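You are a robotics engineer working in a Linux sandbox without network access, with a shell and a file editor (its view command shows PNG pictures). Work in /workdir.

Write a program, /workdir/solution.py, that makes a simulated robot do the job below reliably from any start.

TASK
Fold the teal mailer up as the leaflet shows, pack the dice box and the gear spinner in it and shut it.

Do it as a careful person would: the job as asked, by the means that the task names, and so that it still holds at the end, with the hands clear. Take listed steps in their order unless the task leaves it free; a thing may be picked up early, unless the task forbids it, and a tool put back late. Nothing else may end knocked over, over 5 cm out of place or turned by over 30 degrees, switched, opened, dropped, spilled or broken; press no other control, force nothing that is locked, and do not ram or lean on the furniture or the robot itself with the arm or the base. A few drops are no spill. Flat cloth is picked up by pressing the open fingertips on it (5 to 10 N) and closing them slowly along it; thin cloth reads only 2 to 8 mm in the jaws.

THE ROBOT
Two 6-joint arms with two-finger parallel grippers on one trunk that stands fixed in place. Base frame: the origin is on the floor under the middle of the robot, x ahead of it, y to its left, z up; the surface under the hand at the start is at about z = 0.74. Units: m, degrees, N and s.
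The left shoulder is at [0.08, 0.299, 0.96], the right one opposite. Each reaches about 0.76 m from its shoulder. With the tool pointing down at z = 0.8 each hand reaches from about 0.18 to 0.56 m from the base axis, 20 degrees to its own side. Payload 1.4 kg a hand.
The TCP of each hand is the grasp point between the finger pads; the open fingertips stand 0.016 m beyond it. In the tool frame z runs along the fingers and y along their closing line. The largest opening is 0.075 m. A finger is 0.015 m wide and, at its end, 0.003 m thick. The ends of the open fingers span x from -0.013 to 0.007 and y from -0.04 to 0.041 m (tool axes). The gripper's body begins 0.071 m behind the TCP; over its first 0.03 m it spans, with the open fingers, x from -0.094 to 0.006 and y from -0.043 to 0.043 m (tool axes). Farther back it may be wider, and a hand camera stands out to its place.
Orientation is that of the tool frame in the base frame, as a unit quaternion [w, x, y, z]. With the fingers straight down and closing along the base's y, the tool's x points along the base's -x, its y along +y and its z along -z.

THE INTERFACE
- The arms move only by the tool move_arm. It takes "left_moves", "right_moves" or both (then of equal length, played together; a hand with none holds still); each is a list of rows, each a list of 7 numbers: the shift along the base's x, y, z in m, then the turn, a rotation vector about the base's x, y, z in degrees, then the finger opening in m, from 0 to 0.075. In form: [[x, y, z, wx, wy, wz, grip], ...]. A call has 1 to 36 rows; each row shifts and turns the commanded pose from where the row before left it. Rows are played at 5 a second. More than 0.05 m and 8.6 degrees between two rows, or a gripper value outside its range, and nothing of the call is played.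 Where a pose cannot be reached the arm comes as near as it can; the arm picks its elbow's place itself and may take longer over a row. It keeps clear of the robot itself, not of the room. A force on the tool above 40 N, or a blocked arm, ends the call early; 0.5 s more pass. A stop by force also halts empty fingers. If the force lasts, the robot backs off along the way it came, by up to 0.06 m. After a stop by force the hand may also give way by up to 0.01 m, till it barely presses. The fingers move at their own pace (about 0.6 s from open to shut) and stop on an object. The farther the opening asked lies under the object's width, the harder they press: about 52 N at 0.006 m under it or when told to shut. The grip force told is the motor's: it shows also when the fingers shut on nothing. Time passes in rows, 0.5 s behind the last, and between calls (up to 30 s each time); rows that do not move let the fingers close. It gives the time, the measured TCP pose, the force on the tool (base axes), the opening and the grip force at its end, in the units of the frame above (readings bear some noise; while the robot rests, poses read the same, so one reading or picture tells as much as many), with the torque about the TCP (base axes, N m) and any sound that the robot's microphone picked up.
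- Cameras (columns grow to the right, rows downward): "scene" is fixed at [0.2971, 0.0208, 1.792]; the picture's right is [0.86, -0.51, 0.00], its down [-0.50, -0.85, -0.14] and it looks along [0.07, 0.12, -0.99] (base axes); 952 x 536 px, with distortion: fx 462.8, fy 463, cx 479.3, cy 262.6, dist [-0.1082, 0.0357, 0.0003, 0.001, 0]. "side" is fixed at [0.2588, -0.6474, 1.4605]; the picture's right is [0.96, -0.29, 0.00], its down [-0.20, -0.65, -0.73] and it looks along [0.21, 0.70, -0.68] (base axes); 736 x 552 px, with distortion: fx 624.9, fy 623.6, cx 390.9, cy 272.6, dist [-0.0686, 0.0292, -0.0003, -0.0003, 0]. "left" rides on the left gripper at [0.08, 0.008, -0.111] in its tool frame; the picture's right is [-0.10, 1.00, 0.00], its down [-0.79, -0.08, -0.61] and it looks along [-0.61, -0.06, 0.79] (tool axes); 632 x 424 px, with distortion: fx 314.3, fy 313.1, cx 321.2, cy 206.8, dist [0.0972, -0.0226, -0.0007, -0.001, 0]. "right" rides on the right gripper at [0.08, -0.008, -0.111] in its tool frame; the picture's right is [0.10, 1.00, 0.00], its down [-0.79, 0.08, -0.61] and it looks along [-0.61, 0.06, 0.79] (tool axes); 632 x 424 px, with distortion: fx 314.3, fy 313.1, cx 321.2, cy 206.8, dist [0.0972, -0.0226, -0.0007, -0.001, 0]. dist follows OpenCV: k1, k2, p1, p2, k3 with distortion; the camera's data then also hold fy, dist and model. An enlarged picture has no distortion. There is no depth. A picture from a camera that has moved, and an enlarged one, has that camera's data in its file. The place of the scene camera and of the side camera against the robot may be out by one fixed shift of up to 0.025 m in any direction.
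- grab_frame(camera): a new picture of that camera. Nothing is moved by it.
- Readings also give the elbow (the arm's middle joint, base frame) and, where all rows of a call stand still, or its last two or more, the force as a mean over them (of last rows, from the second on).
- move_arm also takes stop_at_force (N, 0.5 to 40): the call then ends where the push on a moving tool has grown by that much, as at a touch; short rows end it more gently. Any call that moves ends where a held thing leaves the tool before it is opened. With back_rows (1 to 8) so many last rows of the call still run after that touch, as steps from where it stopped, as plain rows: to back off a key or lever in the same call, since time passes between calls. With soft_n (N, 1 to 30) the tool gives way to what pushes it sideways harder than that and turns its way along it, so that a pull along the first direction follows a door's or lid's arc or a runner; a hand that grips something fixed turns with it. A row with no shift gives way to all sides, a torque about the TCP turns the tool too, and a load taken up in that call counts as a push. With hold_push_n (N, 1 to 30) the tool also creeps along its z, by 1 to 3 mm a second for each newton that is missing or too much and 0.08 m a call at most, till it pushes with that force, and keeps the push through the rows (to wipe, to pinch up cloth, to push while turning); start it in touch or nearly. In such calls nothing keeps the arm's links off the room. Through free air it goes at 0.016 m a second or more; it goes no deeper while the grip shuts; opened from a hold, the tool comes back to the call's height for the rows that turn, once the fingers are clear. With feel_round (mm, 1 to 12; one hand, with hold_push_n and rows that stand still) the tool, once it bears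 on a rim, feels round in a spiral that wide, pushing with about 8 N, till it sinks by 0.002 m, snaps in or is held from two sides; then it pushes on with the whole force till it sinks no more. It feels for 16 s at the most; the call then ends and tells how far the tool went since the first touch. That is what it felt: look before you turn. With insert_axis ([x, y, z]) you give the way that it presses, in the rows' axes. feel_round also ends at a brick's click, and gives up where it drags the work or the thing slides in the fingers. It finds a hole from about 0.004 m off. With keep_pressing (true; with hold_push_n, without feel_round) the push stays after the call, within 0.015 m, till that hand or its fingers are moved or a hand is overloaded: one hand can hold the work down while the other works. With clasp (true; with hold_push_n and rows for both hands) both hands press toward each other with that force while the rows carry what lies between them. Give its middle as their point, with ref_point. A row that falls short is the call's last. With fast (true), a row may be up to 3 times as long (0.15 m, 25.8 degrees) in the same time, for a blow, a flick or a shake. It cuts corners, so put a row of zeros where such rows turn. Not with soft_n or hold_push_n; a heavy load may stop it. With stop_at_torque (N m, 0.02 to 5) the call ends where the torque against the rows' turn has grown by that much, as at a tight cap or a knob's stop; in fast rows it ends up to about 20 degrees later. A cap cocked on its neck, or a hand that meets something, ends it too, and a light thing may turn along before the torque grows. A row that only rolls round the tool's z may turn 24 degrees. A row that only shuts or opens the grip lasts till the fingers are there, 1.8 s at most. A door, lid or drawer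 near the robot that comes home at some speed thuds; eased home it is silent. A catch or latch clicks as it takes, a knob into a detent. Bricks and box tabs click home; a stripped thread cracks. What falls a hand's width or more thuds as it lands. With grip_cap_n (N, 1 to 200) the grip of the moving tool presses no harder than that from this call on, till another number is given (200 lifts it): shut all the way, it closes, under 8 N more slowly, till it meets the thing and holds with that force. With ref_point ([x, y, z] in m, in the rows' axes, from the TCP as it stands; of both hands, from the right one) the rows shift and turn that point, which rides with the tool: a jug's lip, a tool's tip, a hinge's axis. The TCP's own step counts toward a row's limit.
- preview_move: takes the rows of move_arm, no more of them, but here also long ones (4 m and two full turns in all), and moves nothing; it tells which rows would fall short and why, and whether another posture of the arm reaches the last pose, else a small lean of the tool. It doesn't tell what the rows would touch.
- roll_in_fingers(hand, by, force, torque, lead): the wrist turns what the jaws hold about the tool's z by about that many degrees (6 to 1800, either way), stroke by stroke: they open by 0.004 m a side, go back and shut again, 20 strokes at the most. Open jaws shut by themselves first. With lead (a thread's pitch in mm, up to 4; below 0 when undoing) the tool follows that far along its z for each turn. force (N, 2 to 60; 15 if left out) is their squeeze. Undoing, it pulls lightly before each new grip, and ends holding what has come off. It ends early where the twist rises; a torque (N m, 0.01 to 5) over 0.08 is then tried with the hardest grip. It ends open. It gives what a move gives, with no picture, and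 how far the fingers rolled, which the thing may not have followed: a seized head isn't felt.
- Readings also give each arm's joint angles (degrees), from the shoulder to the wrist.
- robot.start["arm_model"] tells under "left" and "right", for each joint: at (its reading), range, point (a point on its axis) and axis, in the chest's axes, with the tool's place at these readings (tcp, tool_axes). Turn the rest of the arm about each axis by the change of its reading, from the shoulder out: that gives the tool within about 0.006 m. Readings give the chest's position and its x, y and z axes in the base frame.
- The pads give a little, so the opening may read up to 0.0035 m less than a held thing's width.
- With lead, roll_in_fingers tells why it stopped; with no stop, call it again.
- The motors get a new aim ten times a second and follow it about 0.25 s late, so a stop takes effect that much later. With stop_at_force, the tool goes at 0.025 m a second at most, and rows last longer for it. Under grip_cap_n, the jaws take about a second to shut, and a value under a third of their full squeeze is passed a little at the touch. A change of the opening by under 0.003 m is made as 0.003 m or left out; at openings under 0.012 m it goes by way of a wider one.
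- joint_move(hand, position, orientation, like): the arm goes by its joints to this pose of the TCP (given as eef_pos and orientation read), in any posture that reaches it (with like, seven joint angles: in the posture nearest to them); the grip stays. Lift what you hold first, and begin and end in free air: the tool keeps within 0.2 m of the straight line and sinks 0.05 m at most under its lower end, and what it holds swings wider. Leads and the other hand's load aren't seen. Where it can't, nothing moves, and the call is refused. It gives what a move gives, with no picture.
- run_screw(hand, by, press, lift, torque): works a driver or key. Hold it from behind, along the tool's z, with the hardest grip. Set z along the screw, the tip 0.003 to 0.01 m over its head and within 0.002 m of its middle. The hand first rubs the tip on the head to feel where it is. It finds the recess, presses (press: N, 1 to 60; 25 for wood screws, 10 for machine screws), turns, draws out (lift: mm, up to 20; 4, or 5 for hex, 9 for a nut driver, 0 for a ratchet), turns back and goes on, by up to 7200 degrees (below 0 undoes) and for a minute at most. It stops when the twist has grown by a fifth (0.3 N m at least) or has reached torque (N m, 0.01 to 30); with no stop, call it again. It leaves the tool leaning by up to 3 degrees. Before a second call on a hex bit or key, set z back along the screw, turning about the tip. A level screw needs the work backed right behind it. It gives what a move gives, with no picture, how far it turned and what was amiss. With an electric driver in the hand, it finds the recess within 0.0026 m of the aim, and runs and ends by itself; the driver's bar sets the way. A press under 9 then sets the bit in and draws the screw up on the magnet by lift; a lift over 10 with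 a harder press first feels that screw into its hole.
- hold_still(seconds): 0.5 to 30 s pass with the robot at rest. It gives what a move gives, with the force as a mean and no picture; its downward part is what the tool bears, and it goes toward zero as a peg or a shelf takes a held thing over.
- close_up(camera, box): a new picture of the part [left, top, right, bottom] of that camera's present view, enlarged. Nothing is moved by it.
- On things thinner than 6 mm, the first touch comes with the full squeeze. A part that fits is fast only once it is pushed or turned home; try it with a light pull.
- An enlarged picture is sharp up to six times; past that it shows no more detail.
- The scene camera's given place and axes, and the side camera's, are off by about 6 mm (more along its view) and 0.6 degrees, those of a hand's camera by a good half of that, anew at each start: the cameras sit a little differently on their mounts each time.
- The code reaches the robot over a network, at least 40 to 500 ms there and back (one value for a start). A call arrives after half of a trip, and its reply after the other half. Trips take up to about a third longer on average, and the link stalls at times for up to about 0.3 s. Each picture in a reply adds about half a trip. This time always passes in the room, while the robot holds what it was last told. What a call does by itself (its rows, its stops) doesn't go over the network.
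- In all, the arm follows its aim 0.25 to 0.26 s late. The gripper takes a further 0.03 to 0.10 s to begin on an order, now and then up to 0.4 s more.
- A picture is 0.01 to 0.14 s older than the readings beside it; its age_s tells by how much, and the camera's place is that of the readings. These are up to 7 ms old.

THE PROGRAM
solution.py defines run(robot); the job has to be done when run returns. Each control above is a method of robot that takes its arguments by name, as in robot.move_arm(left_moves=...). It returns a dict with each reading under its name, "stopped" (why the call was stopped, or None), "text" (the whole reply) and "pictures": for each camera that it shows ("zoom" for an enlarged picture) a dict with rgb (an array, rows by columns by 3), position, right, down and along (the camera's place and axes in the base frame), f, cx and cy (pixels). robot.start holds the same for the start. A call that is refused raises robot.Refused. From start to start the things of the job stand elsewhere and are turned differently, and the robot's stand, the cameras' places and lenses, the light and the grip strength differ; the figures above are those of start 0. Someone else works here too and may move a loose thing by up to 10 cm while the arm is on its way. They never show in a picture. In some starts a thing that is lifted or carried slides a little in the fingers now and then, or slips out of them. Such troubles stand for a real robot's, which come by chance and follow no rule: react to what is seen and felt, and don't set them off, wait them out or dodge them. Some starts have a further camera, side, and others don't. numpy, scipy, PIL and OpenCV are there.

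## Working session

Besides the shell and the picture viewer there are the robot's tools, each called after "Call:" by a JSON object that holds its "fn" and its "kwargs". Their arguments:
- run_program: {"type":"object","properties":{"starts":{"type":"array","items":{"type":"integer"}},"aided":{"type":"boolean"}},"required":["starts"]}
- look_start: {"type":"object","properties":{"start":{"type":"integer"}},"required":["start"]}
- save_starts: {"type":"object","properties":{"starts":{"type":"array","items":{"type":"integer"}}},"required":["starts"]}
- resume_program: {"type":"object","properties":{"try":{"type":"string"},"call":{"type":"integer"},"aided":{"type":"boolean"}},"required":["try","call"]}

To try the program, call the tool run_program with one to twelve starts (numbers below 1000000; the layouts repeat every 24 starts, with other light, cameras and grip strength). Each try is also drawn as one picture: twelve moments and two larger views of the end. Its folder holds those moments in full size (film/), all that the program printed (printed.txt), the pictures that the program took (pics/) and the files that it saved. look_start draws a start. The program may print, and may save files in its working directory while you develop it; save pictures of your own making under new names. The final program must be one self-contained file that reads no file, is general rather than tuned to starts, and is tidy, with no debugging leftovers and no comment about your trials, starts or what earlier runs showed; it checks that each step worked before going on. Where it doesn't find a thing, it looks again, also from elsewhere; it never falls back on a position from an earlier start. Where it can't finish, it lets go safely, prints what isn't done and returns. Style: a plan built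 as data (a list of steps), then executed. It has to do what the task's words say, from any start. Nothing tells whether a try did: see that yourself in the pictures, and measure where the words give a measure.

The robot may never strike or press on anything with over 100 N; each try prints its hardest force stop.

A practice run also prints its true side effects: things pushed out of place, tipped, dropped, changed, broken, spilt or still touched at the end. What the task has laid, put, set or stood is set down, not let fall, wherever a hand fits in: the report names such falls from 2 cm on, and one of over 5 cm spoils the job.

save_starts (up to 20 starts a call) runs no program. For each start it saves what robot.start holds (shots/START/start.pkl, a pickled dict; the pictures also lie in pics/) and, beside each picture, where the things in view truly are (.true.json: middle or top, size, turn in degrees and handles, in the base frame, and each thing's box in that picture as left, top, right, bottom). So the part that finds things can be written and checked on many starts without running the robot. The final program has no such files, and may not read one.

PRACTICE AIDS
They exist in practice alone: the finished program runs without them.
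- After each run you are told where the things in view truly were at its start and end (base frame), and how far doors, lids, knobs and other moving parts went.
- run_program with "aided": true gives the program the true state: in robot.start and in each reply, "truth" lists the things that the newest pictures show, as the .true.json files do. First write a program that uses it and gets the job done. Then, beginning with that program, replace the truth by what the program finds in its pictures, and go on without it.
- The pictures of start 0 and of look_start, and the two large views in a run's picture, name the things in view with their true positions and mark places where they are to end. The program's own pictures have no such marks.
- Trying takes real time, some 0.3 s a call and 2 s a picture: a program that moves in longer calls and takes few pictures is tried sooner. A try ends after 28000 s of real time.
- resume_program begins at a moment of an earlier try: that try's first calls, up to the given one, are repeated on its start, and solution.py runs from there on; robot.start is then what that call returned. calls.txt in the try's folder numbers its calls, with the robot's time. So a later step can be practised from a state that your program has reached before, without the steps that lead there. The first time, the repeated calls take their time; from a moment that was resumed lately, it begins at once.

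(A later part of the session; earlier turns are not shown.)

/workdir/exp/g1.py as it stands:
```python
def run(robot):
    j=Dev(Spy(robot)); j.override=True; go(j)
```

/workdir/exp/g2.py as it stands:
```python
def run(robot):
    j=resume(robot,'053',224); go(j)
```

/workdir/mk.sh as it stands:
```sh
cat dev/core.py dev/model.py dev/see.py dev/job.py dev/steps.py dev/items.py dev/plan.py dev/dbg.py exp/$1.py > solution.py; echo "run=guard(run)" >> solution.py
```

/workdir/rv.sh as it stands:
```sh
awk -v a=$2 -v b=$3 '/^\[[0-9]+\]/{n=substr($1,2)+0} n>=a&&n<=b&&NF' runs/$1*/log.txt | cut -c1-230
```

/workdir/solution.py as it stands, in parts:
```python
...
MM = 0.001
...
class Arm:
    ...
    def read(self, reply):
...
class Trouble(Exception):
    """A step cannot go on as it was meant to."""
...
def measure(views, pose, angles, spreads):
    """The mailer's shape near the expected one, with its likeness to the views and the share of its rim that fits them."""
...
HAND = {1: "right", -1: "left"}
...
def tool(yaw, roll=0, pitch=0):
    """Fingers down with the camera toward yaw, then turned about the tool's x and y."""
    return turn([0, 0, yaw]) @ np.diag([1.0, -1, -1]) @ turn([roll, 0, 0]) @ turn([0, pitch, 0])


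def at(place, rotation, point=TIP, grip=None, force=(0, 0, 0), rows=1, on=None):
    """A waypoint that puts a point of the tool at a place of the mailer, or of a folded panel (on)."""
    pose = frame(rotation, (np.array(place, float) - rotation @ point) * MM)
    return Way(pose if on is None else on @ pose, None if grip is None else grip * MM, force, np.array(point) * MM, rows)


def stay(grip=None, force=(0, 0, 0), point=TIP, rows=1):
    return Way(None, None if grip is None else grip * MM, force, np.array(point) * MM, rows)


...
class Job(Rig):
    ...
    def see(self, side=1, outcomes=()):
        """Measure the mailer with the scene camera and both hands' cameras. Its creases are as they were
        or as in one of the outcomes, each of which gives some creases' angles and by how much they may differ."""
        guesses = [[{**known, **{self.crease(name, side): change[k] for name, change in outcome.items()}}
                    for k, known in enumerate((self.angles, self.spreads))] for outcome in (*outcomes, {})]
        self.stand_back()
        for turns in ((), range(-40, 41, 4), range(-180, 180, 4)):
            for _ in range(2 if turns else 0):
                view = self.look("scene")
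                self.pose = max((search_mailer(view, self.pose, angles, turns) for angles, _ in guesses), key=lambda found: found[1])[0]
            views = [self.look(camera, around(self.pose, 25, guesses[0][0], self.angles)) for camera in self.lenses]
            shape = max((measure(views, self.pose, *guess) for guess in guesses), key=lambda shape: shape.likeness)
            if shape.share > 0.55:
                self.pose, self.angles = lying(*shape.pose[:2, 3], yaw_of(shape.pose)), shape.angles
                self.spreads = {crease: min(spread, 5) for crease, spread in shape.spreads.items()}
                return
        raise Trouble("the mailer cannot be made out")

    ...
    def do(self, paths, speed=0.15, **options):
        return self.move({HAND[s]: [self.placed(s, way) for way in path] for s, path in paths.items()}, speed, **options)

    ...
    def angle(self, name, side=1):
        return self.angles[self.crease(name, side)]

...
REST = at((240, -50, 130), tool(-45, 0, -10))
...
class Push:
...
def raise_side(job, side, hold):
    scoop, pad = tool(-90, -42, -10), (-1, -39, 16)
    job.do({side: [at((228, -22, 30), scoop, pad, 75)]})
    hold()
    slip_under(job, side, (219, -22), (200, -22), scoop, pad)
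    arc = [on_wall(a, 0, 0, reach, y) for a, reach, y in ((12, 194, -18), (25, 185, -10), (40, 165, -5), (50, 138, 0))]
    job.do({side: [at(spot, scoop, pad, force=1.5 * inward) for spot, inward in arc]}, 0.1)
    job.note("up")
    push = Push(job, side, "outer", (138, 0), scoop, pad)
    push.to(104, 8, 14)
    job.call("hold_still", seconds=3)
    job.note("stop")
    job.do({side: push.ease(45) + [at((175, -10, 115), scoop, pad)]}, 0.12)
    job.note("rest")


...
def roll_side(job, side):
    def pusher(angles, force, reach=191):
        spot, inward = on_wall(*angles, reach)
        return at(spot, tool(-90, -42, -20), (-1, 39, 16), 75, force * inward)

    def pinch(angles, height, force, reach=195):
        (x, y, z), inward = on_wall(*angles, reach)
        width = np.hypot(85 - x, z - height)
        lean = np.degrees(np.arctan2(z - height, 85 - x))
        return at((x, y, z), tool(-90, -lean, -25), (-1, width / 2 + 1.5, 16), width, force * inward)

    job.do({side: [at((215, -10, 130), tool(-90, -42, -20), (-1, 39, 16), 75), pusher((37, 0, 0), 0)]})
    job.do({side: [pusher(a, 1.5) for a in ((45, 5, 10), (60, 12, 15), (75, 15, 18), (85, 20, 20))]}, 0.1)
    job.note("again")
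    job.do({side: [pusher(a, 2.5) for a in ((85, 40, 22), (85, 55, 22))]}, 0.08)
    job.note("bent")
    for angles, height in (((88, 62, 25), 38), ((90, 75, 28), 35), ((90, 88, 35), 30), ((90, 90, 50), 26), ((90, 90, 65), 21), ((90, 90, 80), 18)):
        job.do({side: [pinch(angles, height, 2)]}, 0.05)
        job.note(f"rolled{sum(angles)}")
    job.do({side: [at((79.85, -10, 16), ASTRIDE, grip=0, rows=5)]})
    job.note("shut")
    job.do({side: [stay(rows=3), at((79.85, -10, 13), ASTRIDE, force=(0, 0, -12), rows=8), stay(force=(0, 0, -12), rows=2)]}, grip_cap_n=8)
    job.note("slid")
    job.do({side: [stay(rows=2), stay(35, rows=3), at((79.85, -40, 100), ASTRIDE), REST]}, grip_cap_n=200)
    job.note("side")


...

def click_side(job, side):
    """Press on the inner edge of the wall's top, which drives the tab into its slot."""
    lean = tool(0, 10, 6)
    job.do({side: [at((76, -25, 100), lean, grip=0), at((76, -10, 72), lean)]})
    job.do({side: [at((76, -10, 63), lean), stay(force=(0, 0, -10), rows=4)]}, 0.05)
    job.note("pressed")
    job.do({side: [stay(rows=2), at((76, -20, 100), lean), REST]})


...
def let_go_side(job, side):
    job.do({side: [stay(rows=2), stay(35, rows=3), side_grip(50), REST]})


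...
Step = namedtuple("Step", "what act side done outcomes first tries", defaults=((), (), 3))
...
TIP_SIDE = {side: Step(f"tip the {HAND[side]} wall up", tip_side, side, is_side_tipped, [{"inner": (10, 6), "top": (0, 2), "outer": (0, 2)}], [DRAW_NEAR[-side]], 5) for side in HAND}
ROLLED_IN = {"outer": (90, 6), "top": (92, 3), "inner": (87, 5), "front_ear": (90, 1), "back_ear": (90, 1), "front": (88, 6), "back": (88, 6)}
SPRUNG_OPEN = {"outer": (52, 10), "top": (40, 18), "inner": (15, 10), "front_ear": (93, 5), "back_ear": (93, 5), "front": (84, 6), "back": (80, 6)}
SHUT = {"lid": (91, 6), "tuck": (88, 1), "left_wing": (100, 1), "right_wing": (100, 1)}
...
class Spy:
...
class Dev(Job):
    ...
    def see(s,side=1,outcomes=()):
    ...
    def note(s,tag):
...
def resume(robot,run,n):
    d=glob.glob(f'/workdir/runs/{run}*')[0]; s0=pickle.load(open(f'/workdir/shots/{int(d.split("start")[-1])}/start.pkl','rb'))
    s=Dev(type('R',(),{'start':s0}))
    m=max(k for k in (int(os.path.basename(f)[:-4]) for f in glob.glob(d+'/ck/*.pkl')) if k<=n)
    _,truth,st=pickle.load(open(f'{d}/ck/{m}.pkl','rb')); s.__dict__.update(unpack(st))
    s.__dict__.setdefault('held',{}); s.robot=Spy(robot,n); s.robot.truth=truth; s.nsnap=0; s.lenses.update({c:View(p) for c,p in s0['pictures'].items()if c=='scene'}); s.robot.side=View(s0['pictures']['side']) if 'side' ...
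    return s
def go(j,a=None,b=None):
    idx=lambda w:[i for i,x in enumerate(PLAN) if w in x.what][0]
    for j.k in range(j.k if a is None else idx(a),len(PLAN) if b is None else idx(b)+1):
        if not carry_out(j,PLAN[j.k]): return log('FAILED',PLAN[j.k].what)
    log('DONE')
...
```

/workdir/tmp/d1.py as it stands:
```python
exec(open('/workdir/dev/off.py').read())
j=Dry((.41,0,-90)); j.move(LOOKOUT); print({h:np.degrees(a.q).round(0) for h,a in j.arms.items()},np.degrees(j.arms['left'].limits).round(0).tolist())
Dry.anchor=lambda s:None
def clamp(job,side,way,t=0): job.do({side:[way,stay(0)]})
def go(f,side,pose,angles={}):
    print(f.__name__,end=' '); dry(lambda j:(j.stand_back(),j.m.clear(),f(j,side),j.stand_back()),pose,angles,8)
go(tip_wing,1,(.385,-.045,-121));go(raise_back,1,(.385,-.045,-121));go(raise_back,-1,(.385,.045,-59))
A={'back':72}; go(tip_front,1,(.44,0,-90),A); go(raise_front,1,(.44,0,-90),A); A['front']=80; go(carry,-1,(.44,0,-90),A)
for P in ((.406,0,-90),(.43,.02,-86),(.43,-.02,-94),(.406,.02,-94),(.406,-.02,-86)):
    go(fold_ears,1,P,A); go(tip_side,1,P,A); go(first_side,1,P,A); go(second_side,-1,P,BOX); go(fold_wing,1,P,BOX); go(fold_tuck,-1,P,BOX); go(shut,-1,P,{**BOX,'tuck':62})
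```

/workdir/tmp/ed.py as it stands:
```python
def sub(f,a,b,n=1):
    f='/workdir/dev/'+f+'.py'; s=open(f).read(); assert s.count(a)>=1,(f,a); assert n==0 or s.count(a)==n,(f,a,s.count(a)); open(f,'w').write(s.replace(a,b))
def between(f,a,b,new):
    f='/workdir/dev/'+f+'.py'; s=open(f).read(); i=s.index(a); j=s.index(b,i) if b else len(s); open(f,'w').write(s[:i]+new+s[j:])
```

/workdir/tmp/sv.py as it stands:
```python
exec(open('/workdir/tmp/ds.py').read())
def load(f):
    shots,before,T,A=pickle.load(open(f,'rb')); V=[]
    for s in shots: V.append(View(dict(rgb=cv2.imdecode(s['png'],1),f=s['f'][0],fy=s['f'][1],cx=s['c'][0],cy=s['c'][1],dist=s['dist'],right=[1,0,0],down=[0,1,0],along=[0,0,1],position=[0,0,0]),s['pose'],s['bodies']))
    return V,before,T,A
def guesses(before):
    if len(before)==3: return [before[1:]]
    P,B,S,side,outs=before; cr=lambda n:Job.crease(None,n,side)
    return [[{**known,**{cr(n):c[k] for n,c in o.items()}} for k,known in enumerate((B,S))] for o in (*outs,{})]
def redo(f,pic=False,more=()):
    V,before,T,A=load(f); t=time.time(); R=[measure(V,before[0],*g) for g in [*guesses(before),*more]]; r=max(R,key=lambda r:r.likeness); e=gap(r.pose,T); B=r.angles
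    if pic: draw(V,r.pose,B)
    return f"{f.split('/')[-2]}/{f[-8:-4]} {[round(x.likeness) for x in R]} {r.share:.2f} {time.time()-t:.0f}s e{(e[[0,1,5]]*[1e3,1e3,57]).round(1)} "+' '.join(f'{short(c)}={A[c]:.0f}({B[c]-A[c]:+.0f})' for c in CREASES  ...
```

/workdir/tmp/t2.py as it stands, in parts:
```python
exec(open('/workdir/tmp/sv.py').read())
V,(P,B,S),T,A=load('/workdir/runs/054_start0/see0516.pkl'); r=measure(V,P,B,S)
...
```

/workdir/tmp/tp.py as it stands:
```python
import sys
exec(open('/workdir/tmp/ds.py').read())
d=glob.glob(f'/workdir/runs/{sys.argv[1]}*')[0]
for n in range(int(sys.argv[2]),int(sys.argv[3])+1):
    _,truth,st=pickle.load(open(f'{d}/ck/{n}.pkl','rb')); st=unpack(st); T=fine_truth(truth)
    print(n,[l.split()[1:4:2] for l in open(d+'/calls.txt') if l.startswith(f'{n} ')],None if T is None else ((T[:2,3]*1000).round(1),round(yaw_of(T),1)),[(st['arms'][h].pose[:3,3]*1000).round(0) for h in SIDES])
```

View /workdir/tmp/a.png

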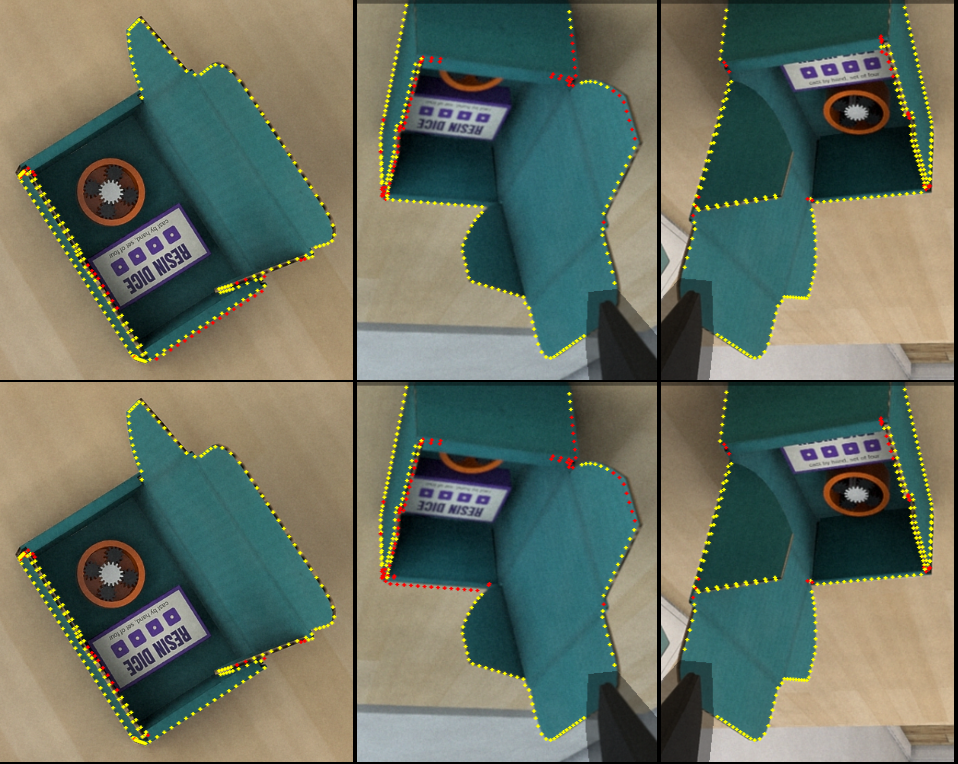

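```bash
cd /workdir && python3 - <<'E'
exec(open('tmp/ed.py').read())
sub('job','''            shape = max((measure(views, self.pose, *guess) for guess in guesses), key=lambda shape: shape.likeness)
''','''            shapes = [measure(views, self.pose, *guess) for guess in guesses]
            shape = max(shapes, key=lambda other: other.likeness + 45 * (other is shapes[0]))
''')
sub('plan','"top": (92, 3), "inner": (87, 5)','"top": (88, 1), "inner": (92, 1)')
s=open('tmp/sv.py').read().replace("r=max(R,key=lambda r:r.likeness)","r=max(R,key=lambda r:r.likeness+45*(r is R[0]))"); open('tmp/sv.py','w').write(s)
open('exp/g2.py','w').write('''def run(robot):
    j=resume(robot,'054',387); j.override=False
    j.spreads.update({'right top':1,'right inner':1})
    go(j,'left wall')
''')
open('exp/g1.py','w').write('''def run(robot):
    go(Dev(Spy(robot)))
''')
E
sh mk.sh g2; python3 -m py_compile solution.py
```

```text
(no output)
```

Call:
{"fn": "resume_program", "kwargs": {"try": "054_start0", "call": 387, "aided": true}}

```text
start 0: the program ran to its end; ended at 919 s after 150 calls; force stops 1, the hardest at 40 N; side effects: none; picture: runs/057_start0/film.png
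truly, at the start (base frame, m): teal mailer middle [0.44, 0.169, 0.741], turned -165.0 degrees; dice box middle [0.361, -0.267, 0.749], turned 139.0 degrees; teal mailer inside top [0.441, 0.165, 0.743], turned -165.0 degrees; gear spinner middle [0.288, 0.341, 0.748], turned 146.0 degrees; teal mailer front wall middle [0.419, 0.248, 0.741], turned to 0.0 degrees (shut 90.0, open 0.0); teal mailer right front ear middle [0.32, 0.221, 0.741], turned to -0.0 degrees (shut 90.0, open 0.0); teal mailer left front ear middle [0.518, 0.273, 0.741], turned to -0.0 degrees (shut 90.0, open 0.0); teal mailer right outer wall middle [0.33, 0.14, 0.741], turned to -0.0 degrees (shut 90.0, open 0.0); teal mailer right wall top middle [0.297, 0.132, 0.741], turned to -0.0 degrees (shut 90.0, open 0.0); teal mailer right lid wing middle [0.39, -0.012, 0.741], turned to 0.0 degrees (shut 90.0, open 0.0); teal mailer left outer wall middle [0.55, 0.198, 0.741], turned to -0.0 degrees (shut 90.0, open 0.0); teal mailer right inner wall middle [0.265, 0.123, 0.741], turned to -0.0 degrees (shut 90.0, open 0.0); teal mailer right back ear middle [0.361, 0.065, 0.741], turned to 0.0 degrees (shut 90.0, open 0.0); teal mailer back wall middle [0.461, 0.09, 0.741], turned to -0.0 degrees (shut 90.0, open 0.0); teal mailer left wall top middle [0.583, 0.207, 0.741], turned to -0.0 degrees (shut 90.0, open 0.0); teal mailer left inner wall middle [0.615, 0.215, 0.741], turned to -0.0 degrees (shut 90.0, open 0.0)
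truly, at the end (base frame, m): teal mailer middle [0.323, 0.104, 0.741], turned -134.0 degrees; dice box middle [0.42, -0.453, 0.749], turned 179.0 degrees; teal mailer inside top [0.326, 0.101, 0.743], turned -134.0 degrees; gear spinner middle [0.422, 0.457, 0.748], turned 75.0 degrees; teal mailer tuck flap middle [0.374, 0.054, 0.927], turned to 0.1 degrees (shut 90.0, open 0.0); teal mailer left lid wing middle [0.431, 0.13, 0.852], turned to -1.1 degrees (shut 90.0, open 0.0); teal mailer left inner wall middle [0.42, 0.205, 0.806], turned to 52.4 degrees (shut 90.0, open 0.0); teal mailer lid middle [0.366, 0.062, 0.852], turned to -9.0 degrees (shut 90.0, open 0.0); teal mailer left wall top middle [0.419, 0.204, 0.774], turned to 10.0 degrees (shut 90.0, open 0.0); teal mailer left front ear middle [0.357, 0.182, 0.771], turned to 88.6 degrees (shut 90.0, open 0.0); teal mailer left outer wall middle [0.399, 0.183, 0.757], turned to 29.8 degrees (shut 90.0, open 0.0); teal mailer left back ear middle [0.398, 0.14, 0.771], turned to 93.6 degrees (shut 90.0, open 0.0); teal mailer front wall middle [0.285, 0.14, 0.772], turned to 88.5 degrees (shut 90.0, open 0.0); teal mailer right lid wing middle [0.299, -0.004, 0.852], turned to 5.7 degrees (shut 90.0, open 0.0); teal mailer back wall middle [0.36, 0.068, 0.772], turned to 89.9 degrees (shut 90.0, open 0.0); teal mailer right wall top middle [0.267, 0.046, 0.803], turned to 90.0 degrees (shut 90.0, open 0.0)
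truly, parts that move: teal mailer front wall turns from 90 (shut) to 0 (open) degrees: 0 at the start, 0 to 142 on the way, 88.5 at the end; teal mailer right front ear turns from 90 (shut) to 0 (open) degrees: -0 at the start, -14.7 to 164.1 on the way, 89.5 at the end; teal mailer left front ear turns from 90 (shut) to 0 (open) degrees: -0 at the start, -14.7 to 170 on the way, 88.6 at the end; teal mailer right outer wall turns from 90 (shut) to 0 (open) degrees: -0 at the start, -0.3 to 100 on the way, 89.5 at the end; teal mailer right wall top turns from 90 (shut) to 0 (open) degrees: -0 at the start, -1.4 to 97 on the way, 90 at the end; teal mailer right lid wing turns from 90 (shut) to 0 (open) degrees: 0 at the start, 0 to 5.7 on the way, 5.7 at the end; teal mailer left outer wall turns from 90 (shut) to 0 (open) degrees: -0 at the start, -0.1 to 90.6 on the way, 29.8 at the end; teal mailer right inner wall turns from 90 (shut) to 0 (open) degrees: -0 at the start, -0.2 to 109.5 on the way, 89.3 at the end
```

```bash
cd /workdir && sh rv.sh 057 387 540 | grep -v '^[0-9]*>' | cut -c1-170 | head -75
```

```text
[387] == fold the left wall up and roll it in
[391] 628s side held: ri=92 li=8 lid=-10 | d3,-1,1 R(81,-19,37) F(0,-3,13) w9 L(202,-19,56) F(1,-1,0) w74
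[393] 630s table at 1.1:  | d3,-1,1 L(192,-22,27) F(1,-1,5) w74
[394] 632s under [202.8 -22.6   1.6]:  | d3,-1,1 L(174,-22,28) F(-1,2,0) w74
[395] 634s up: li=10 lt=2 lo=47 lw=-1 | d7,2,0[(1, 0)] R(83,-18,37) F(0,-2,14) w9 L(94,2,71) F(-3,-2,0) w75
[404] 645s stop: lo=90 lbe=93 | d8,2,-1 L(48,2,83) F(-9,-2,2) w75
[405] 648s rest:  | d8,2,-1 L(147,-10,139) F(1,0,-1) w74
[407] 652s again: lt=8 li=17 | d8,2,-1 L(94,-13,74) F(-3,-1,2) w74
[408] 653s bent: lt=46 li=27 | d8,2,-1 L(73,-13,54) F(-2,-3,3) w75
[409] 654s rolled175: lt=70 li=25 | d8,2,-1 L(63,-12,50) F(0,1,0) w59
[410] 655s rolled193: lt=89 | d8,2,-1 L(62,-12,43) F(-1,-2,1) w56
[411] 657s rolled213: lfe=91 lt=98 lo=88 li=34 lbe=91 | d8,2,0 L(64,-10,35) F(-1,-2,3) w47
[412] 658s rolled230: li=49 | d8,2,0 L(67,-9,30) F(-1,-2,3) w38
[413] 659s rolled245: lfe=90 li=62 lbe=90 | d8,2,0 L(70,-8,25) F(2,-1,3) w28
[414] 660s rolled260: li=74 lt=90 | d6,2,0
[415] 662s shut: li=77 lt=88 | d6,2,0[(1, 0)]
[416] 666s slid:  | d6,2,0 L(69,-9,22) F(-1,-1,19) w20
[417] 670s side: lt=54 lbe=89 | d6,2,0
[420] 678s pressed: li=63 lt=57 lo=51 | d6,3,-1 L(73,-11,64) F(1,0,12) w0
[425] 682s SEE 430,-12,-90 lfe=89(+4) lo=51 lt=54(+22) li=55(-22)
[425] == fold the left wall up and roll it in
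[429] 714s side held: lt=54 li=55 | d2,-2,1 R(80,-16,37) F(0,-3,15) w9 L(202,-19,56) F(0,-2,1) w75
[431] 716s table at 1.0:  | d2,-2,1 L(191,-23,27) F(-1,0,6) w75
[432] 718s under [199.8 -22.1   2.1]:  | d2,-2,1 L(171,-22,28) F(0,1,-1) w75
[433] 720s up: lo=59 | d3,-2,1[(1, 0)] L(87,3,76) F(0,-2,1) w75
[442] 732s stop: lo=90 lbe=92 lfe=92 | d8,2,-1[(1, 0)] R(84,-16,38) F(2,-2,16) w9 L(47,7,84) F(-10,-1,1) w75
[443] 734s rest:  | d8,1,-1 L(147,-11,137) F(1,1,-2) w75
[445] 738s again: lo=52 | d8,1,-1 L(93,-14,73) F(0,-2,1) w75
[446] 739s bent:  | d8,1,-1 L(78,-17,45) F(0,-2,2) w75
[447] 740s rolled175: li=71 lo=55 lt=47 | d8,1,-1 L(70,-16,41) F(0,3,1) w59
   !! 448 move_arm stopped in row 3 (left hand): the held thing left the tool; the commanded pose is now the measured one stopped in row 3 (left hand): the held thing lef
[449] 743s rolled193: lfe=124 li=110 lo=63 lt=8 lbe=125 | d8,2,-1[(1, 0)] L(67,-16,39) F(0,0,-2) w55
[450] 744s rolled213: lfe=137 rt=94 li=122 ri=86 lo=67 lt=-5 lbe=142 front=89 | d8,5,-2[(7, 5)] R(86,-14,37) F(4,-4,20) w10 L(60,-13,49) F(-8,-3,7) w54
   !! 451 move_arm stopped in row 2 (right hand): the force on the tool passed its limit at 40 N (the readings are from after the stop); the commanded pose is now the mea
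[452] == TROUBLE stopped in row 2 (right hand): the force on the tool passed its limit at 40 N (the readings are from after the stop); the commanded pose is now the measu
[460] 756s SEE 434,-31,-88 back=91 lfe=96 lbe=151(-57) lo=52(-4) lt=12(+49) li=71(-48)
[460] == draw the mailer to where both hands reach it
[464] 779s carried: rt=90 ri=89 li=71 back=91 | d2,3,0
[468] 781s SEE 420,-1,-90 lbe=94 lo=52(-4) lt=12(+48) li=71(-46)
[468] == fold the left wall up and roll it in
[472] 791s side held: ri=90 lt=12 lo=51 | d4,-2,1 R(81,-18,36) F(1,-1,11) w9 L(202,-19,56) F(1,-1,1) w75
[474] 793s table at 1.3: lfe=95 | d4,-2,1 L(192,-22,27) F(-1,0,7) w75
[475] 794s under [198.7 -22.5   2.4]:  | d4,-2,1 L(170,-22,29) F(0,2,-1) w75
[476] 796s up: lo=57 lbe=94 | d5,-1,0 L(89,3,85) F(-6,-3,7) w75
[485] 808s stop: lt=45 lo=91 | d9,3,-2[(1, 0)] R(84,-18,35) F(1,-1,14) w9 L(43,12,96) F(-8,0,4) w75
[486] 811s rest: lt=22 | d9,3,-2 L(147,-11,140) F(1,0,-1) w75
[488] 815s again: lo=50 | d9,2,-2 L(92,-11,76) F(-1,-1,0) w75
[489] 816s bent: lo=42 | d10,3,-2 L(78,-20,43) F(0,1,0) w75
[490] 817s rolled175: li=89 lo=53 lt=1 | d10,3,-2 L(72,-16,43) F(-2,0,1) w61
[491] 818s rolled193: li=92 lo=56 lt=7 | d10,3,-2 L(71,-18,36) F(-4,-3,2) w61
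[492] 820s rolled213: lo=54 lt=19 | d10,3,-2 L(76,-17,29) F(-3,-3,1) w61
[493] 821s rolled230: lo=52 li=93 lt=27 | d10,3,-2 L(81,-17,23) F(-2,-5,1) w61
[494] 821s rolled245:  | d10,3,-2
[495] 822s rolled260: lbe=89 | d10,3,-2 L(84,-17,22) F(2,-1,4) w61
[496] 824s shut: lfe=116 lo=56 li=99 lt=21 lbe=120 | d10,3,-2 L(82,-17,23) F(-5,-5,8) w61
   !! 497 move_arm stopped in row 13 (left hand): the held thing left the tool; the commanded pose is now the measured one stopped in row 13 (left hand): the held thing l
[498] 828s slid: lfe=92 lo=54 lt=24 li=68 lbe=94 front=86 | d10,4,-2 L(88,-15,8) F(1,0,1) w48
   !! 499 move_arm stopped in row 9 (left hand): the held thing left the tool; the commanded pose is now the measured one stopped in row 9 (left hand): the held thing lef
[500] 832s side: ri=89 li=60 lfe=89 lt=16 front=88 | d5,0,1 R(81,-17,35) F(4,0,16) w9 L(82,-43,82) F(1,0,0) w34
[503] 841s pressed: li=102 lt=-2 lo=16 lid=-9 | d-32,-148,-83[(32, 19)] L(82,-14,59) F(-3,1,6) w2
[515] 847s SEE 317,101,-134 lfe=89 lo=30 lt=10(+31) li=52(-32)
[515] == draw the mailer to where both hands reach it
   !! 516 move_arm  right hand out of reach, approached as far as the arm can: row 16 (row 16: the arm would meet the robot's body; short by 0.017 m and 0.0 degrees)
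   !! 517 move_arm  right hand out of reach, approached as far as the arm can: row 1 (row 1: the arm would meet the robot's body; short by 0.02 m and 1.0 degrees)
[517] == TROUBLE the right hand has missed the card
[524] 904s SEE 317,101,-134 lt=10(+31) li=52(-32)
[524] == draw the mailer to where both hands reach it
   !! 525 move_arm  right hand out of reach, approached as far as the arm can: row 16 (row 16: the arm would meet the robot's body; short by 0.017 m and 0.0 degrees)
   !! 526 move_arm  right hand out of reach, approached as far as the arm can: row 1 (row 1: the arm would meet the robot's body; short by 0.019 m and 1.0 degrees)
[526] == TROUBLE the right hand has missed the card
[533] 917s SEE 317,101,-134 lt=10(+31) li=52(-31)
[533] == fold the left wall up and roll it in
[533] == TROUBLE the left hand cannot reach [0.445 0.27  0.808]
[537] 918s SEE 317,101,-134 lt=10(+33) li=52(-34)
FAILED fold the left wall up and roll it in
```

```bash
cd /workdir && for r in 043 044 045 046 054 057; do echo "-- $r"; grep -hE 'rolled2[3-9]|[0-9]s (shut|slid|side|pressed):' runs/$r*/log.txt | head -14 | cut -c1-135; done; cat tmp/an.py
```

```text
-- 043
-- 044
[325] 494s rolled230: lfe=90 li=51 lbe=90 | d7,3,-1 R(84,-11,34) F(1,-2,11) w9 L(67,-10,27) F(0,-1,2) w38
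[326] 496s rolled245: li=62 | d7,3,-1 L(68,-10,23) F(2,0,4) w29
[328] 498s rolled260: lfe=89 li=78 lt=87 lbe=89 | d6,3,-1
[329] 499s shut: li=109 lo=90 lt=71 | d6,3,-1 L(75,-9,22) F(-1,-3,5) w9
[330] 502s side: lt=70 | d6,3,-1 L(78,-39,88) F(-1,1,-1) w34
[332] 506s pressed: li=62 lt=53 lo=52 | d8,5,-1[(4, 2)] R(87,-10,33) F(1,-3,15) w9 L(89,-23,111) F(-5,-2,1) w0
-- 045
-- 046
-- 054
[365] 573s rolled230: rfe=90 ri=46 ro=90 rt=96 rbe=93 | d5,5,2 R(69,-11,28) F(1,-3,3) w38
[366] 575s rolled245: ri=61 rbe=91 | d4,5,2 R(75,-11,22) F(-1,-1,2) w28
[367] 576s rolled260: ri=88 rt=80 rbe=89 | d4,5,2 R(79,-11,22) F(0,-3,5) w17
[368] 578s shut: ri=110 rt=71 back=86 | d4,6,2[(1, 0)] R(82,-10,22) F(3,-3,4) w9
[369] 581s slid: ri=100 rt=80 front=88 | d4,6,2 R(82,-12,15) F(0,1,11) w9
[370] 585s side: back=88 ri=99 | d4,5,2[(2, 1)]
[373] 592s pressed: rt=89 ri=90 front=88 | d4,6,2 R(74,-12,61) F(-1,0,9) w0
[411] 657s rolled230: lfe=103 lt=70 li=22 lbe=103 | d4,35,-1 L(63,-14,58) F(-6,-10,20) w39
[412] 659s rolled245: lfe=112 lt=71 lbe=112 | d5,36,-2 L(66,-13,58) F(-4,-9,24) w31
[413] 660s rolled260: lfe=114 lt=74 li=19 lbe=114 | d5,36,-2 L(71,-13,58) F(-2,-10,23) w21
[414] 662s shut: lfe=97 lo=63 lt=90 lbe=94 | d7,39,-3 L(86,-21,22) F(-3,-5,6) w0
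[415] 665s slid: lo=52 lt=94 lbe=92 | d7,39,-3 L(94,-30,2) F(-1,-1,14) w0
[416] 669s side: rt=93 lfe=96 li=11 | d12,42,-4[(1, 0)] R(84,2,52) F(3,0,16) w9
[446] 721s rolled230: lfe=89 lo=88 li=70 lt=87 lbe=89 | d9,6,-1 L(70,-11,25) F(0,-2,1) w38
-- 057
[412] 658s rolled230: li=49 | d8,2,0 L(67,-9,30) F(-1,-2,3) w38
[413] 659s rolled245: lfe=90 li=62 lbe=90 | d8,2,0 L(70,-8,25) F(2,-1,3) w28
[414] 660s rolled260: li=74 lt=90 | d6,2,0
[415] 662s shut: li=77 lt=88 | d6,2,0[(1, 0)]
[416] 666s slid:  | d6,2,0 L(69,-9,22) F(-1,-1,19) w20
[417] 670s side: lt=54 lbe=89 | d6,2,0
[420] 678s pressed: li=63 lt=57 lo=51 | d6,3,-1 L(73,-11,64) F(1,0,12) w0
[493] 821s rolled230: lo=52 li=93 lt=27 | d10,3,-2 L(81,-17,23) F(-2,-5,1) w61
[494] 821s rolled245:  | d10,3,-2
[495] 822s rolled260: lbe=89 | d10,3,-2 L(84,-17,22) F(2,-1,4) w61
[496] 824s shut: lfe=116 lo=56 li=99 lt=21 lbe=120 | d10,3,-2 L(82,-17,23) F(-5,-5,8) w61
[498] 828s slid: lfe=92 lo=54 lt=24 li=68 lbe=94 front=86 | d10,4,-2 L(88,-15,8) F(1,0,1) w48
[500] 832s side: ri=89 li=60 lfe=89 lt=16 front=88 | d5,0,1 R(81,-17,35) F(4,0,16) w9 L(82,-43,82) F(1,0,0) w34
[503] 841s pressed: li=102 lt=-2 lo=16 lid=-9 | d-32,-148,-83[(32, 19)] L(82,-14,59) F(-3,1,6) w2
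import sys
exec(open('/workdir/tmp/ds.py').read())
d=glob.glob(f'/workdir/runs/{sys.argv[1]}*')[0]; T={int(l.split()[0]):l.split()[1] for l in open(d+'/calls.txt') if l[0].isdigit()}; old=None
for n in range(int(sys.argv[2]),int(sys.argv[3])+1):
    try: _,truth,st=pickle.load(open(f'{d}/ck/{n}.pkl','rb'))
    except: continue
    a=true_angles(truth); v=' '.join(f"{x:.0f}" if x==x else '-' for x in [next((v for k,v in a.items() if short(k)==w),np.nan) for w in sys.argv[4:]])
    if v!=old: print(f'{n}@{float(T[n]):.0f}:',v,end=' | '); old=v
print()
```

```bash
cd /workdir && python3 - <<'E'
exec(open('tmp/ed.py').read())
between('steps','    job.do({side: [at((215, -10, 130)','def click_side','''    steps = ((88, 62, 25), 38), ((90, 75, 28), 35), ((90, 88, 35), 30), ((90, 90, 50), 26), ((90, 90, 65), 21), ((90, 90, 80), 18)
    if job.angle("top", side) + job.angle("inner", side) < 50:
        job.do({side: [at((215, -10, 130), tool(-90, -42, -20), (-1, 39, 16), 75), pusher((37, 0, 0), 0)]})
        job.do({side: [pusher(a, 1.5) for a in ((45, 5, 10), (60, 12, 15), (75, 15, 18), (85, 20, 20))]}, 0.1)
        job.note("again")
        job.do({side: [pusher(a, 2.5) for a in ((85, 40, 22), (85, 55, 22))]}, 0.08)
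    else:
        def outer_finger(x, z, force=0):
            return at((x, -10, z), tool(-90, -52, -20), (-1, -39, 16), 75, (-force, 0, 0))

        job.do({side: [outer_finger(160, 100), outer_finger(145, 30)]})
        job.do({side: [outer_finger(122, 30, 1), outer_finger(105, 36, 3), outer_finger(86, 40, 4), stay(force=(-4, 0, 0), rows=2)]}, 0.06)
    job.note("bent")
    for angles, height in steps:
        job.do({side: [pinch(angles, height, 2)]}, 0.05)
        job.note(f"rolled{sum(angles)}")
    seat_side(job, side)


def seat_side(job, side):
    """Squeeze the rolled wall, rocking the hand to lift its tab over the floor, and draw the tab down into its slot."""
    def astride(z, roll=0, **more):
        return at((79.85, -10, z), tool(-90, roll, -25), **more)

    for _ in range(4):
        job.do({side: [astride(19, -12, grip=0, rows=6), astride(19, rows=3)]})
        job.note("shut")
        if 6 < job.arms[HAND[side]].width / MM < 12:
            break
        job.do({side: [astride(19, 6, grip=26, rows=5)]})
    else:
        raise Trouble(f"the {HAND[side]} wall does not roll in")
    job.do({side: [stay(rows=3), astride(13, force=(0, 0, -12), rows=8), stay(force=(0, 0, -12), rows=2)]}, grip_cap_n=8)
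    job.note("slid")
    job.do({side: [stay(rows=2), stay(35, rows=3), at((79.85, -30, 100), tool(-90, 0, -25)), REST]}, grip_cap_n=200)
    job.note("side")


''')
sub('steps','''    scoop, pad = tool(-90, -42, -10), (-1, -39, 16)
''','''    if job.angle("outer", side) > 35:
        return hold()
    scoop, pad = tool(-90, -42, -10), (-1, -39, 16)
''')
sub('plan','"top": (40, 18), "inner": (15, 10)','"top": (50, 3), "inner": (35, 20)')
open('exp/g2.py','w').write('''def run(robot):
    j=resume(robot,'057',414); j.override=False
    seat_side(j,-1); let_go_side(j,1); click_side(j,-1); j.see(-1,[ROLLED_IN,SPRUNG_OPEN])
    go(j,'left wall')
''')
open('exp/g3.py','w').write('''def run(robot):
    j=resume(robot,'057',425); j.override=False
    go(j,'left wall','left wall')
''')
E
sh mk.sh g2; python3 -m py_compile solution.py; python3 tmp/d1.py | grep -v '  $' | head -12 | cut -c1-150
```

```text
{'left': array([ -5.,  -4.,  96.,  77.,  51., -72.]), 'right': array([ -5.,  -4.,  96.,  77.,  51., -72.])} [[-148.0, 173.0], [-88.0, 118.0], [2.0, 17
raise_front (0.44, 0, -90) apart:7>under [  26.  -102.     4.2]/L.plate~R.m1 
first_side (0.406, 0, -90)  OUT after shut: the right wall does not roll in
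second_side (0.406, 0, -90) body:2>0 OUT after shut: the left wall does not roll in
fold_wing (0.406, 0, -90) body:2>0 apart:23>gripped/L.wrist4~R.cam 
fold_tuck (0.406, 0, -90) body:2>0 apart:10>twisted/L.m2~R.wrist4 
first_side (0.43, 0.02, -86)  OUT after shut: the right wall does not roll in
second_side (0.43, 0.02, -86) body:30>0 OUT after shut: the left wall does not roll in
fold_wing (0.43, 0.02, -86) body:19>0 apart:23>gripped/L.wrist4~R.cam 
fold_tuck (0.43, 0.02, -86) body:30>0 apart:15>twisted/L.m2~R.wrist4 
first_side (0.43, -0.02, -94)  OUT after shut: the right wall does not roll in
second_side (0.43, -0.02, -94) body:19>0 OUT after shut: the left wall does not roll in
```

Call:
{"fn": "resume_program", "kwargs": {"try": "057_start0", "call": 414, "aided": true}}

```text
start 0: the program ran to its end; ended at 951 s after 139 calls; force stops 0; side effects: none; picture: runs/058_start0/film.png
truly, at the start (base frame, m): teal mailer middle [0.44, 0.169, 0.741], turned -165.0 degrees; dice box middle [0.361, -0.267, 0.749], turned 139.0 degrees; teal mailer inside top [0.441, 0.165, 0.743], turned -165.0 degrees; gear spinner middle [0.288, 0.341, 0.748], turned 146.0 degrees; teal mailer front wall middle [0.419, 0.248, 0.741], turned to 0.0 degrees (shut 90.0, open 0.0); teal mailer right front ear middle [0.32, 0.221, 0.741], turned to -0.0 degrees (shut 90.0, open 0.0); teal mailer left front ear middle [0.518, 0.273, 0.741], turned to -0.0 degrees (shut 90.0, open 0.0); teal mailer right outer wall middle [0.33, 0.14, 0.741], turned to -0.0 degrees (shut 90.0, open 0.0); teal mailer right wall top middle [0.297, 0.132, 0.741], turned to -0.0 degrees (shut 90.0, open 0.0); teal mailer right lid wing middle [0.39, -0.012, 0.741], turned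 to 0.0 degrees (shut 90.0, open 0.0); teal mailer left outer wall middle [0.55, 0.198, 0.741], turned to -0.0 degrees (shut 90.0, open 0.0); teal mailer right inner wall middle [0.265, 0.123, 0.741], turned to -0.0 degrees (shut 90.0, open 0.0); teal mailer right back ear middle [0.361, 0.065, 0.741], turned to 0.0 degrees (shut 90.0, open 0.0); teal mailer back wall middle [0.461, 0.09, 0.741], turned to -0.0 degrees (shut 90.0, open 0.0); teal mailer left wall top middle [0.583, 0.207, 0.741], turned to -0.0 degrees (shut 90.0, open 0.0); teal mailer left inner wall middle [0.615, 0.215, 0.741], turned to -0.0 degrees (shut 90.0, open 0.0)
truly, at the end (base frame, m): teal mailer middle [0.43, -0.005, 0.741], turned -91.0 degrees; dice box middle [0.434, -0.028, 0.752], turned 179.0 degrees; teal mailer inside top [0.434, -0.005, 0.743], turned -91.0 degrees; gear spinner middle [0.422, 0.029, 0.751], turned 53.0 degrees; teal mailer right wall top middle [0.429, -0.085, 0.803], turned to 86.6 degrees (shut 90.0, open 0.0); teal mailer left wall top middle [0.43, 0.075, 0.802], turned to 93.3 degrees (shut 90.0, open 0.0); teal mailer right outer wall middle [0.429, -0.089, 0.772], turned to 89.6 degrees (shut 90.0, open 0.0); teal mailer right inner wall middle [0.429, -0.081, 0.773], turned to 92.8 degrees (shut 90.0, open 0.0); teal mailer left front ear middle [0.401, 0.075, 0.771], turned to 89.4 degrees (shut 90.0, open 0.0); teal mailer right lid wing middle [0.43, -0.073, 0.778], turned to 100.1 degrees (shut 90.0, open 0.0); teal mailer left outer wall middle [0.431, 0.079, 0.772], turned to 89.6 degrees (shut 90.0, open 0.0); teal mailer left inner wall middle [0.43, 0.071, 0.772], turned to 86.1 degrees (shut 90.0, open 0.0); teal mailer left lid wing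 middle [0.432, 0.063, 0.778], turned to 99.4 degrees (shut 90.0, open 0.0); teal mailer right back ear middle [0.457, -0.085, 0.77], turned to 89.5 degrees (shut 90.0, open 0.0); teal mailer lid middle [0.43, -0.005, 0.8], turned to 91.5 degrees (shut 90.0, open 0.0); teal mailer front wall middle [0.378, -0.004, 0.772], turned to 89.3 degrees (shut 90.0, open 0.0)
truly, parts that move: teal mailer front wall turns from 90 (shut) to 0 (open) degrees: 0 at the start, 0 to 89.7 on the way, 89.3 at the end; teal mailer right front ear turns from 90 (shut) to 0 (open) degrees: -0 at the start, -0 to 89.5 on the way, 89.5 at the end; teal mailer left front ear turns from 90 (shut) to 0 (open) degrees: -0 at the start, -0 to 93.1 on the way, 89.4 at the end; teal mailer right outer wall turns from 90 (shut) to 0 (open) degrees: -0 at the start, -0 to 90.4 on the way, 89.6 at the end; teal mailer right wall top turns from 90 (shut) to 0 (open) degrees: -0 at the start, -0 to 89.3 on the way, 86.6 at the end; teal mailer right lid wing turns from 90 (shut) to 0 (open) degrees: 0 at the start, 0 to 172 on the way, 100.1 at the end; teal mailer left outer wall turns from 90 (shut) to 0 (open) degrees: -0 at the start, -0 to 90.5 on the way, 89.6 at the end; teal mailer right inner wall turns from 90 (shut) to 0 (open) degrees: -0 at the start, -0 to 93 on the way, 92.8 at the end
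```

```bash
cd /workdir && sh rv.sh 058 414 700 | grep -v '^[0-9]*>' | cut -c1-150 | head -90
```

```text
[415] 663s shut: li=108 lo=90 lt=72 | d6,3,0 L(76,-9,24) F(-1,-2,3) w9
   !! 416 move_arm  heard: click
[416] 666s slid: li=97 lt=83 back=89 | d6,3,0 L(75,-9,11) F(1,1,11) w9
[417] 670s side:  | d6,3,0
[420] 678s pressed: lt=94 li=85 rt=88 | d6,3,0 L(75,-14,63) F(0,0,11) w0
[425] 683s SEE 430,-12,-89 lfe=89 lo=90 lt=94(-6) li=85(+7)
[425] 683s item at -465 -9:  | d1,-1,0
[425] == pack the gear spinner
[428] 710s gear spinner moved 7.4 0.0 grasp -157 -30:  | d1,-1,0
[433] 720s above:  | d1,-1,0 L(21,-1,85) F(-4,-3,0) w51
[436] 724s down: front=89 | d1,-1,0 L(20,-1,12) F(-2,-2,5) w51
[438] 730s packed:  | d0,-1,0 L(2,-4,96) F(-1,-1,-2) w0
[442] 732s SEE 430,-11,-89 lt=94(-6) li=85(+7)
[444] 732s item at -29 -8:  | d1,-1,0
[444] 732s item at 448 -24:  | d1,-1,0
[444] == pack the dice box
[458] 747s dice box moved 6.7 -0.2 grasp 179 -30:  | d1,-1,0
[463] 758s above:  | d1,-1,0 R(21,1,83) F(3,-2,0) w45
[466] 761s down:  | d1,1,1 R(22,8,10) F(1,-3,4) w45
[468] 764s packed:  | d1,1,1 R(22,0,106) F(0,0,-1) w50
[472] 767s SEE 431,-11,-88 lt=94(-6) li=85(+7)
[474] 767s item at 21 4:  | d1,-1,0
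[474] == draw the mailer to where both hands reach it
[478] 779s carried:  | d3,4,0
[483] 782s SEE 422,-3,-90 lt=94(-6) li=85(+7)
[483] == fold the right wing
[486] 792s side held: li=86 | d1,-2,0 L(78,-16,40) F(-1,-1,15) w9
[488] 797s gripped: rw=20 | d1,-2,0[(1, 0)] R(97,52,119) F(2,0,2) w2
[489] 801s twisted: rw=111 | d1,-2,0 R(61,37,123) F(2,-2,1) w2
[490] 805s let go: rw=56 | d1,-2,0 R(105,7,166) F(-1,3,0) w35
[491] 808s behind:  | d1,-2,0 R(108,58,117) F(-1,-4,1) w40
[492] 811s round: rw=166 lid=-12 | d1,-1,0[(1, 0)] R(33,59,114) F(2,-3,1) w14
[494] 816s flat: rw=172 lid=-10 | d1,-2,-1
[495] 820s wing:  | d1,-2,0
[500] 826s SEE 421,-3,-90 lt=93(-5) li=86(+6) rw=100
[500] == fold the left wing
[503] 840s side held: rw=100 lt=93 | d3,-2,1 R(81,-17,37) F(0,-4,14) w9
[505] 845s gripped: lw=13 lid=-11 | d3,-1,0[(1, 0)] L(98,55,121) F(-1,-1,3) w2
[506] 850s twisted: lw=110 | d3,-1,0 L(61,38,125) F(-3,-3,0) w2
[507] 853s let go: lw=55 lid=-10 | d3,-1,1 L(105,8,168) F(1,3,0) w35
[508] 856s behind:  | d3,-1,1 L(108,59,117) F(0,-3,1) w40
[509] 858s round: lw=166 lid=-12 | d3,-1,0[(1, 0)] L(30,57,119) F(-2,-4,1) w14
[511] 864s flat: lw=172 lid=-10 | d4,-1,0
[512] 868s wing:  | d4,-1,0
[517] 874s SEE 422,-5,-90 lw=100 lt=93(-5) li=86(+6)
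[517] == fold the tuck flap
[520] 886s side held: ri=93 | d4,-2,0
[522] 892s gripped: tuck=15 lw=100 | d4,-1,0 L(16,66,192) F(0,-1,3) w2
[524] 900s twisted: tuck=112 lid=-41 back=85 | d5,1,-1[(1, 0)] L(14,100,144) F(-3,-3,3) w2
[525] 906s tuck: back=89 lid=-15 | d4,0,-1
[530] 911s SEE 423,-8,-90 lid=-15(+3) tuck=65 lt=93(-5) li=86(+6) rt=87(+3) ri=93(-3)
[530] == shut the lid
[532] 922s side pressed: rt=87 tuck=65 | d1,-1,0[(1, 0)] R(81,-4,65) F(1,0,15) w55
[534] 926s above:  | d1,-1,0 L(-3,81,185) F(2,5,1) w36
[535] 928s lid-5: tuck=72 lid=-6 back=91 | d1,-1,0 L(-3,64,179) F(1,5,2) w39
[536] 929s lid6: tuck=81 lid=6 | d1,-1,0 L(-4,39,171) F(1,3,3) w36
[537] 930s lid18: tuck=87 lid=22 | d1,-1,0 L(-3,10,156) F(0,0,4) w29
[538] 931s lid30: tuck=102 lid=26 | d1,-1,0 L(-5,-3,143) F(1,1,5) w29
[539] 932s lid42: tuck=115 lid=33 | d1,-1,0 L(-6,-8,127) F(0,1,5) w34
[540] 934s lid50: lid=46 | d1,-1,0 L(-5,-19,114) F(-1,-1,6) w31
[541] 935s lid59: lid=59 | d1,-1,0 L(-5,-26,100) F(0,-2,6) w30
[542] 936s lid67: lid=69 | d1,-1,0 L(-5,-32,86) F(-1,-4,4) w31
[543] 937s lid73: tuck=110 lid=77 | d1,-1,0 L(-4,-34,75) F(1,-1,4) w33
[544] 939s press3: tuck=98 lid=81 | d1,-1,0 L(-2,-50,72) F(0,-2,2) w60
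[545] 940s press5: tuck=88 lid=92 | d1,-1,0 L(3,-57,59) F(0,-1,5) w60
[546] 940s press8:  | d1,-1,0
[547] 941s press14:  | d1,-1,0
[548] 945s closed:  | d1,-1,0
[553] 950s SEE 424,-8,-91 ERR(0.9,2.6,0.2) lid=92(-5) tuck=88 lt=93(-5) li=86(+6) rt=87(+3) ri=93(-3)
DONE
```

```bash
cd /workdir && cp -r dev dev_bak5 && cat > tmp/t2.py <<'E'
exec(open('/workdir/tmp/sv.py').read())
print(redo('/workdir/runs/058_start0/see0553.pkl',True))
a=cv2.imread('/workdir/tmp/a.png'); b=cv2.imread(sorted(glob.glob('/workdir/runs/058_start0/film/*'))[-1]); b=cv2.resize(b,None,fx=a.shape[0]/b.shape[0],fy=a.shape[0]/b.shape[0]); cv2.imwrite('/workdir/tmp/a.png',cv2.resize(np.hstack([a,b]),None,fx=.7,fy=.7))
E
python3 tmp/t2.py
```

```text
058_start0/0553 [1170, 1170, 1023] 0.83 19s e[0.9 2.6 0.2] lid=92(-5) lt=93(-5) li=86(+6) rt=87(+3) ri=93(-3)
```

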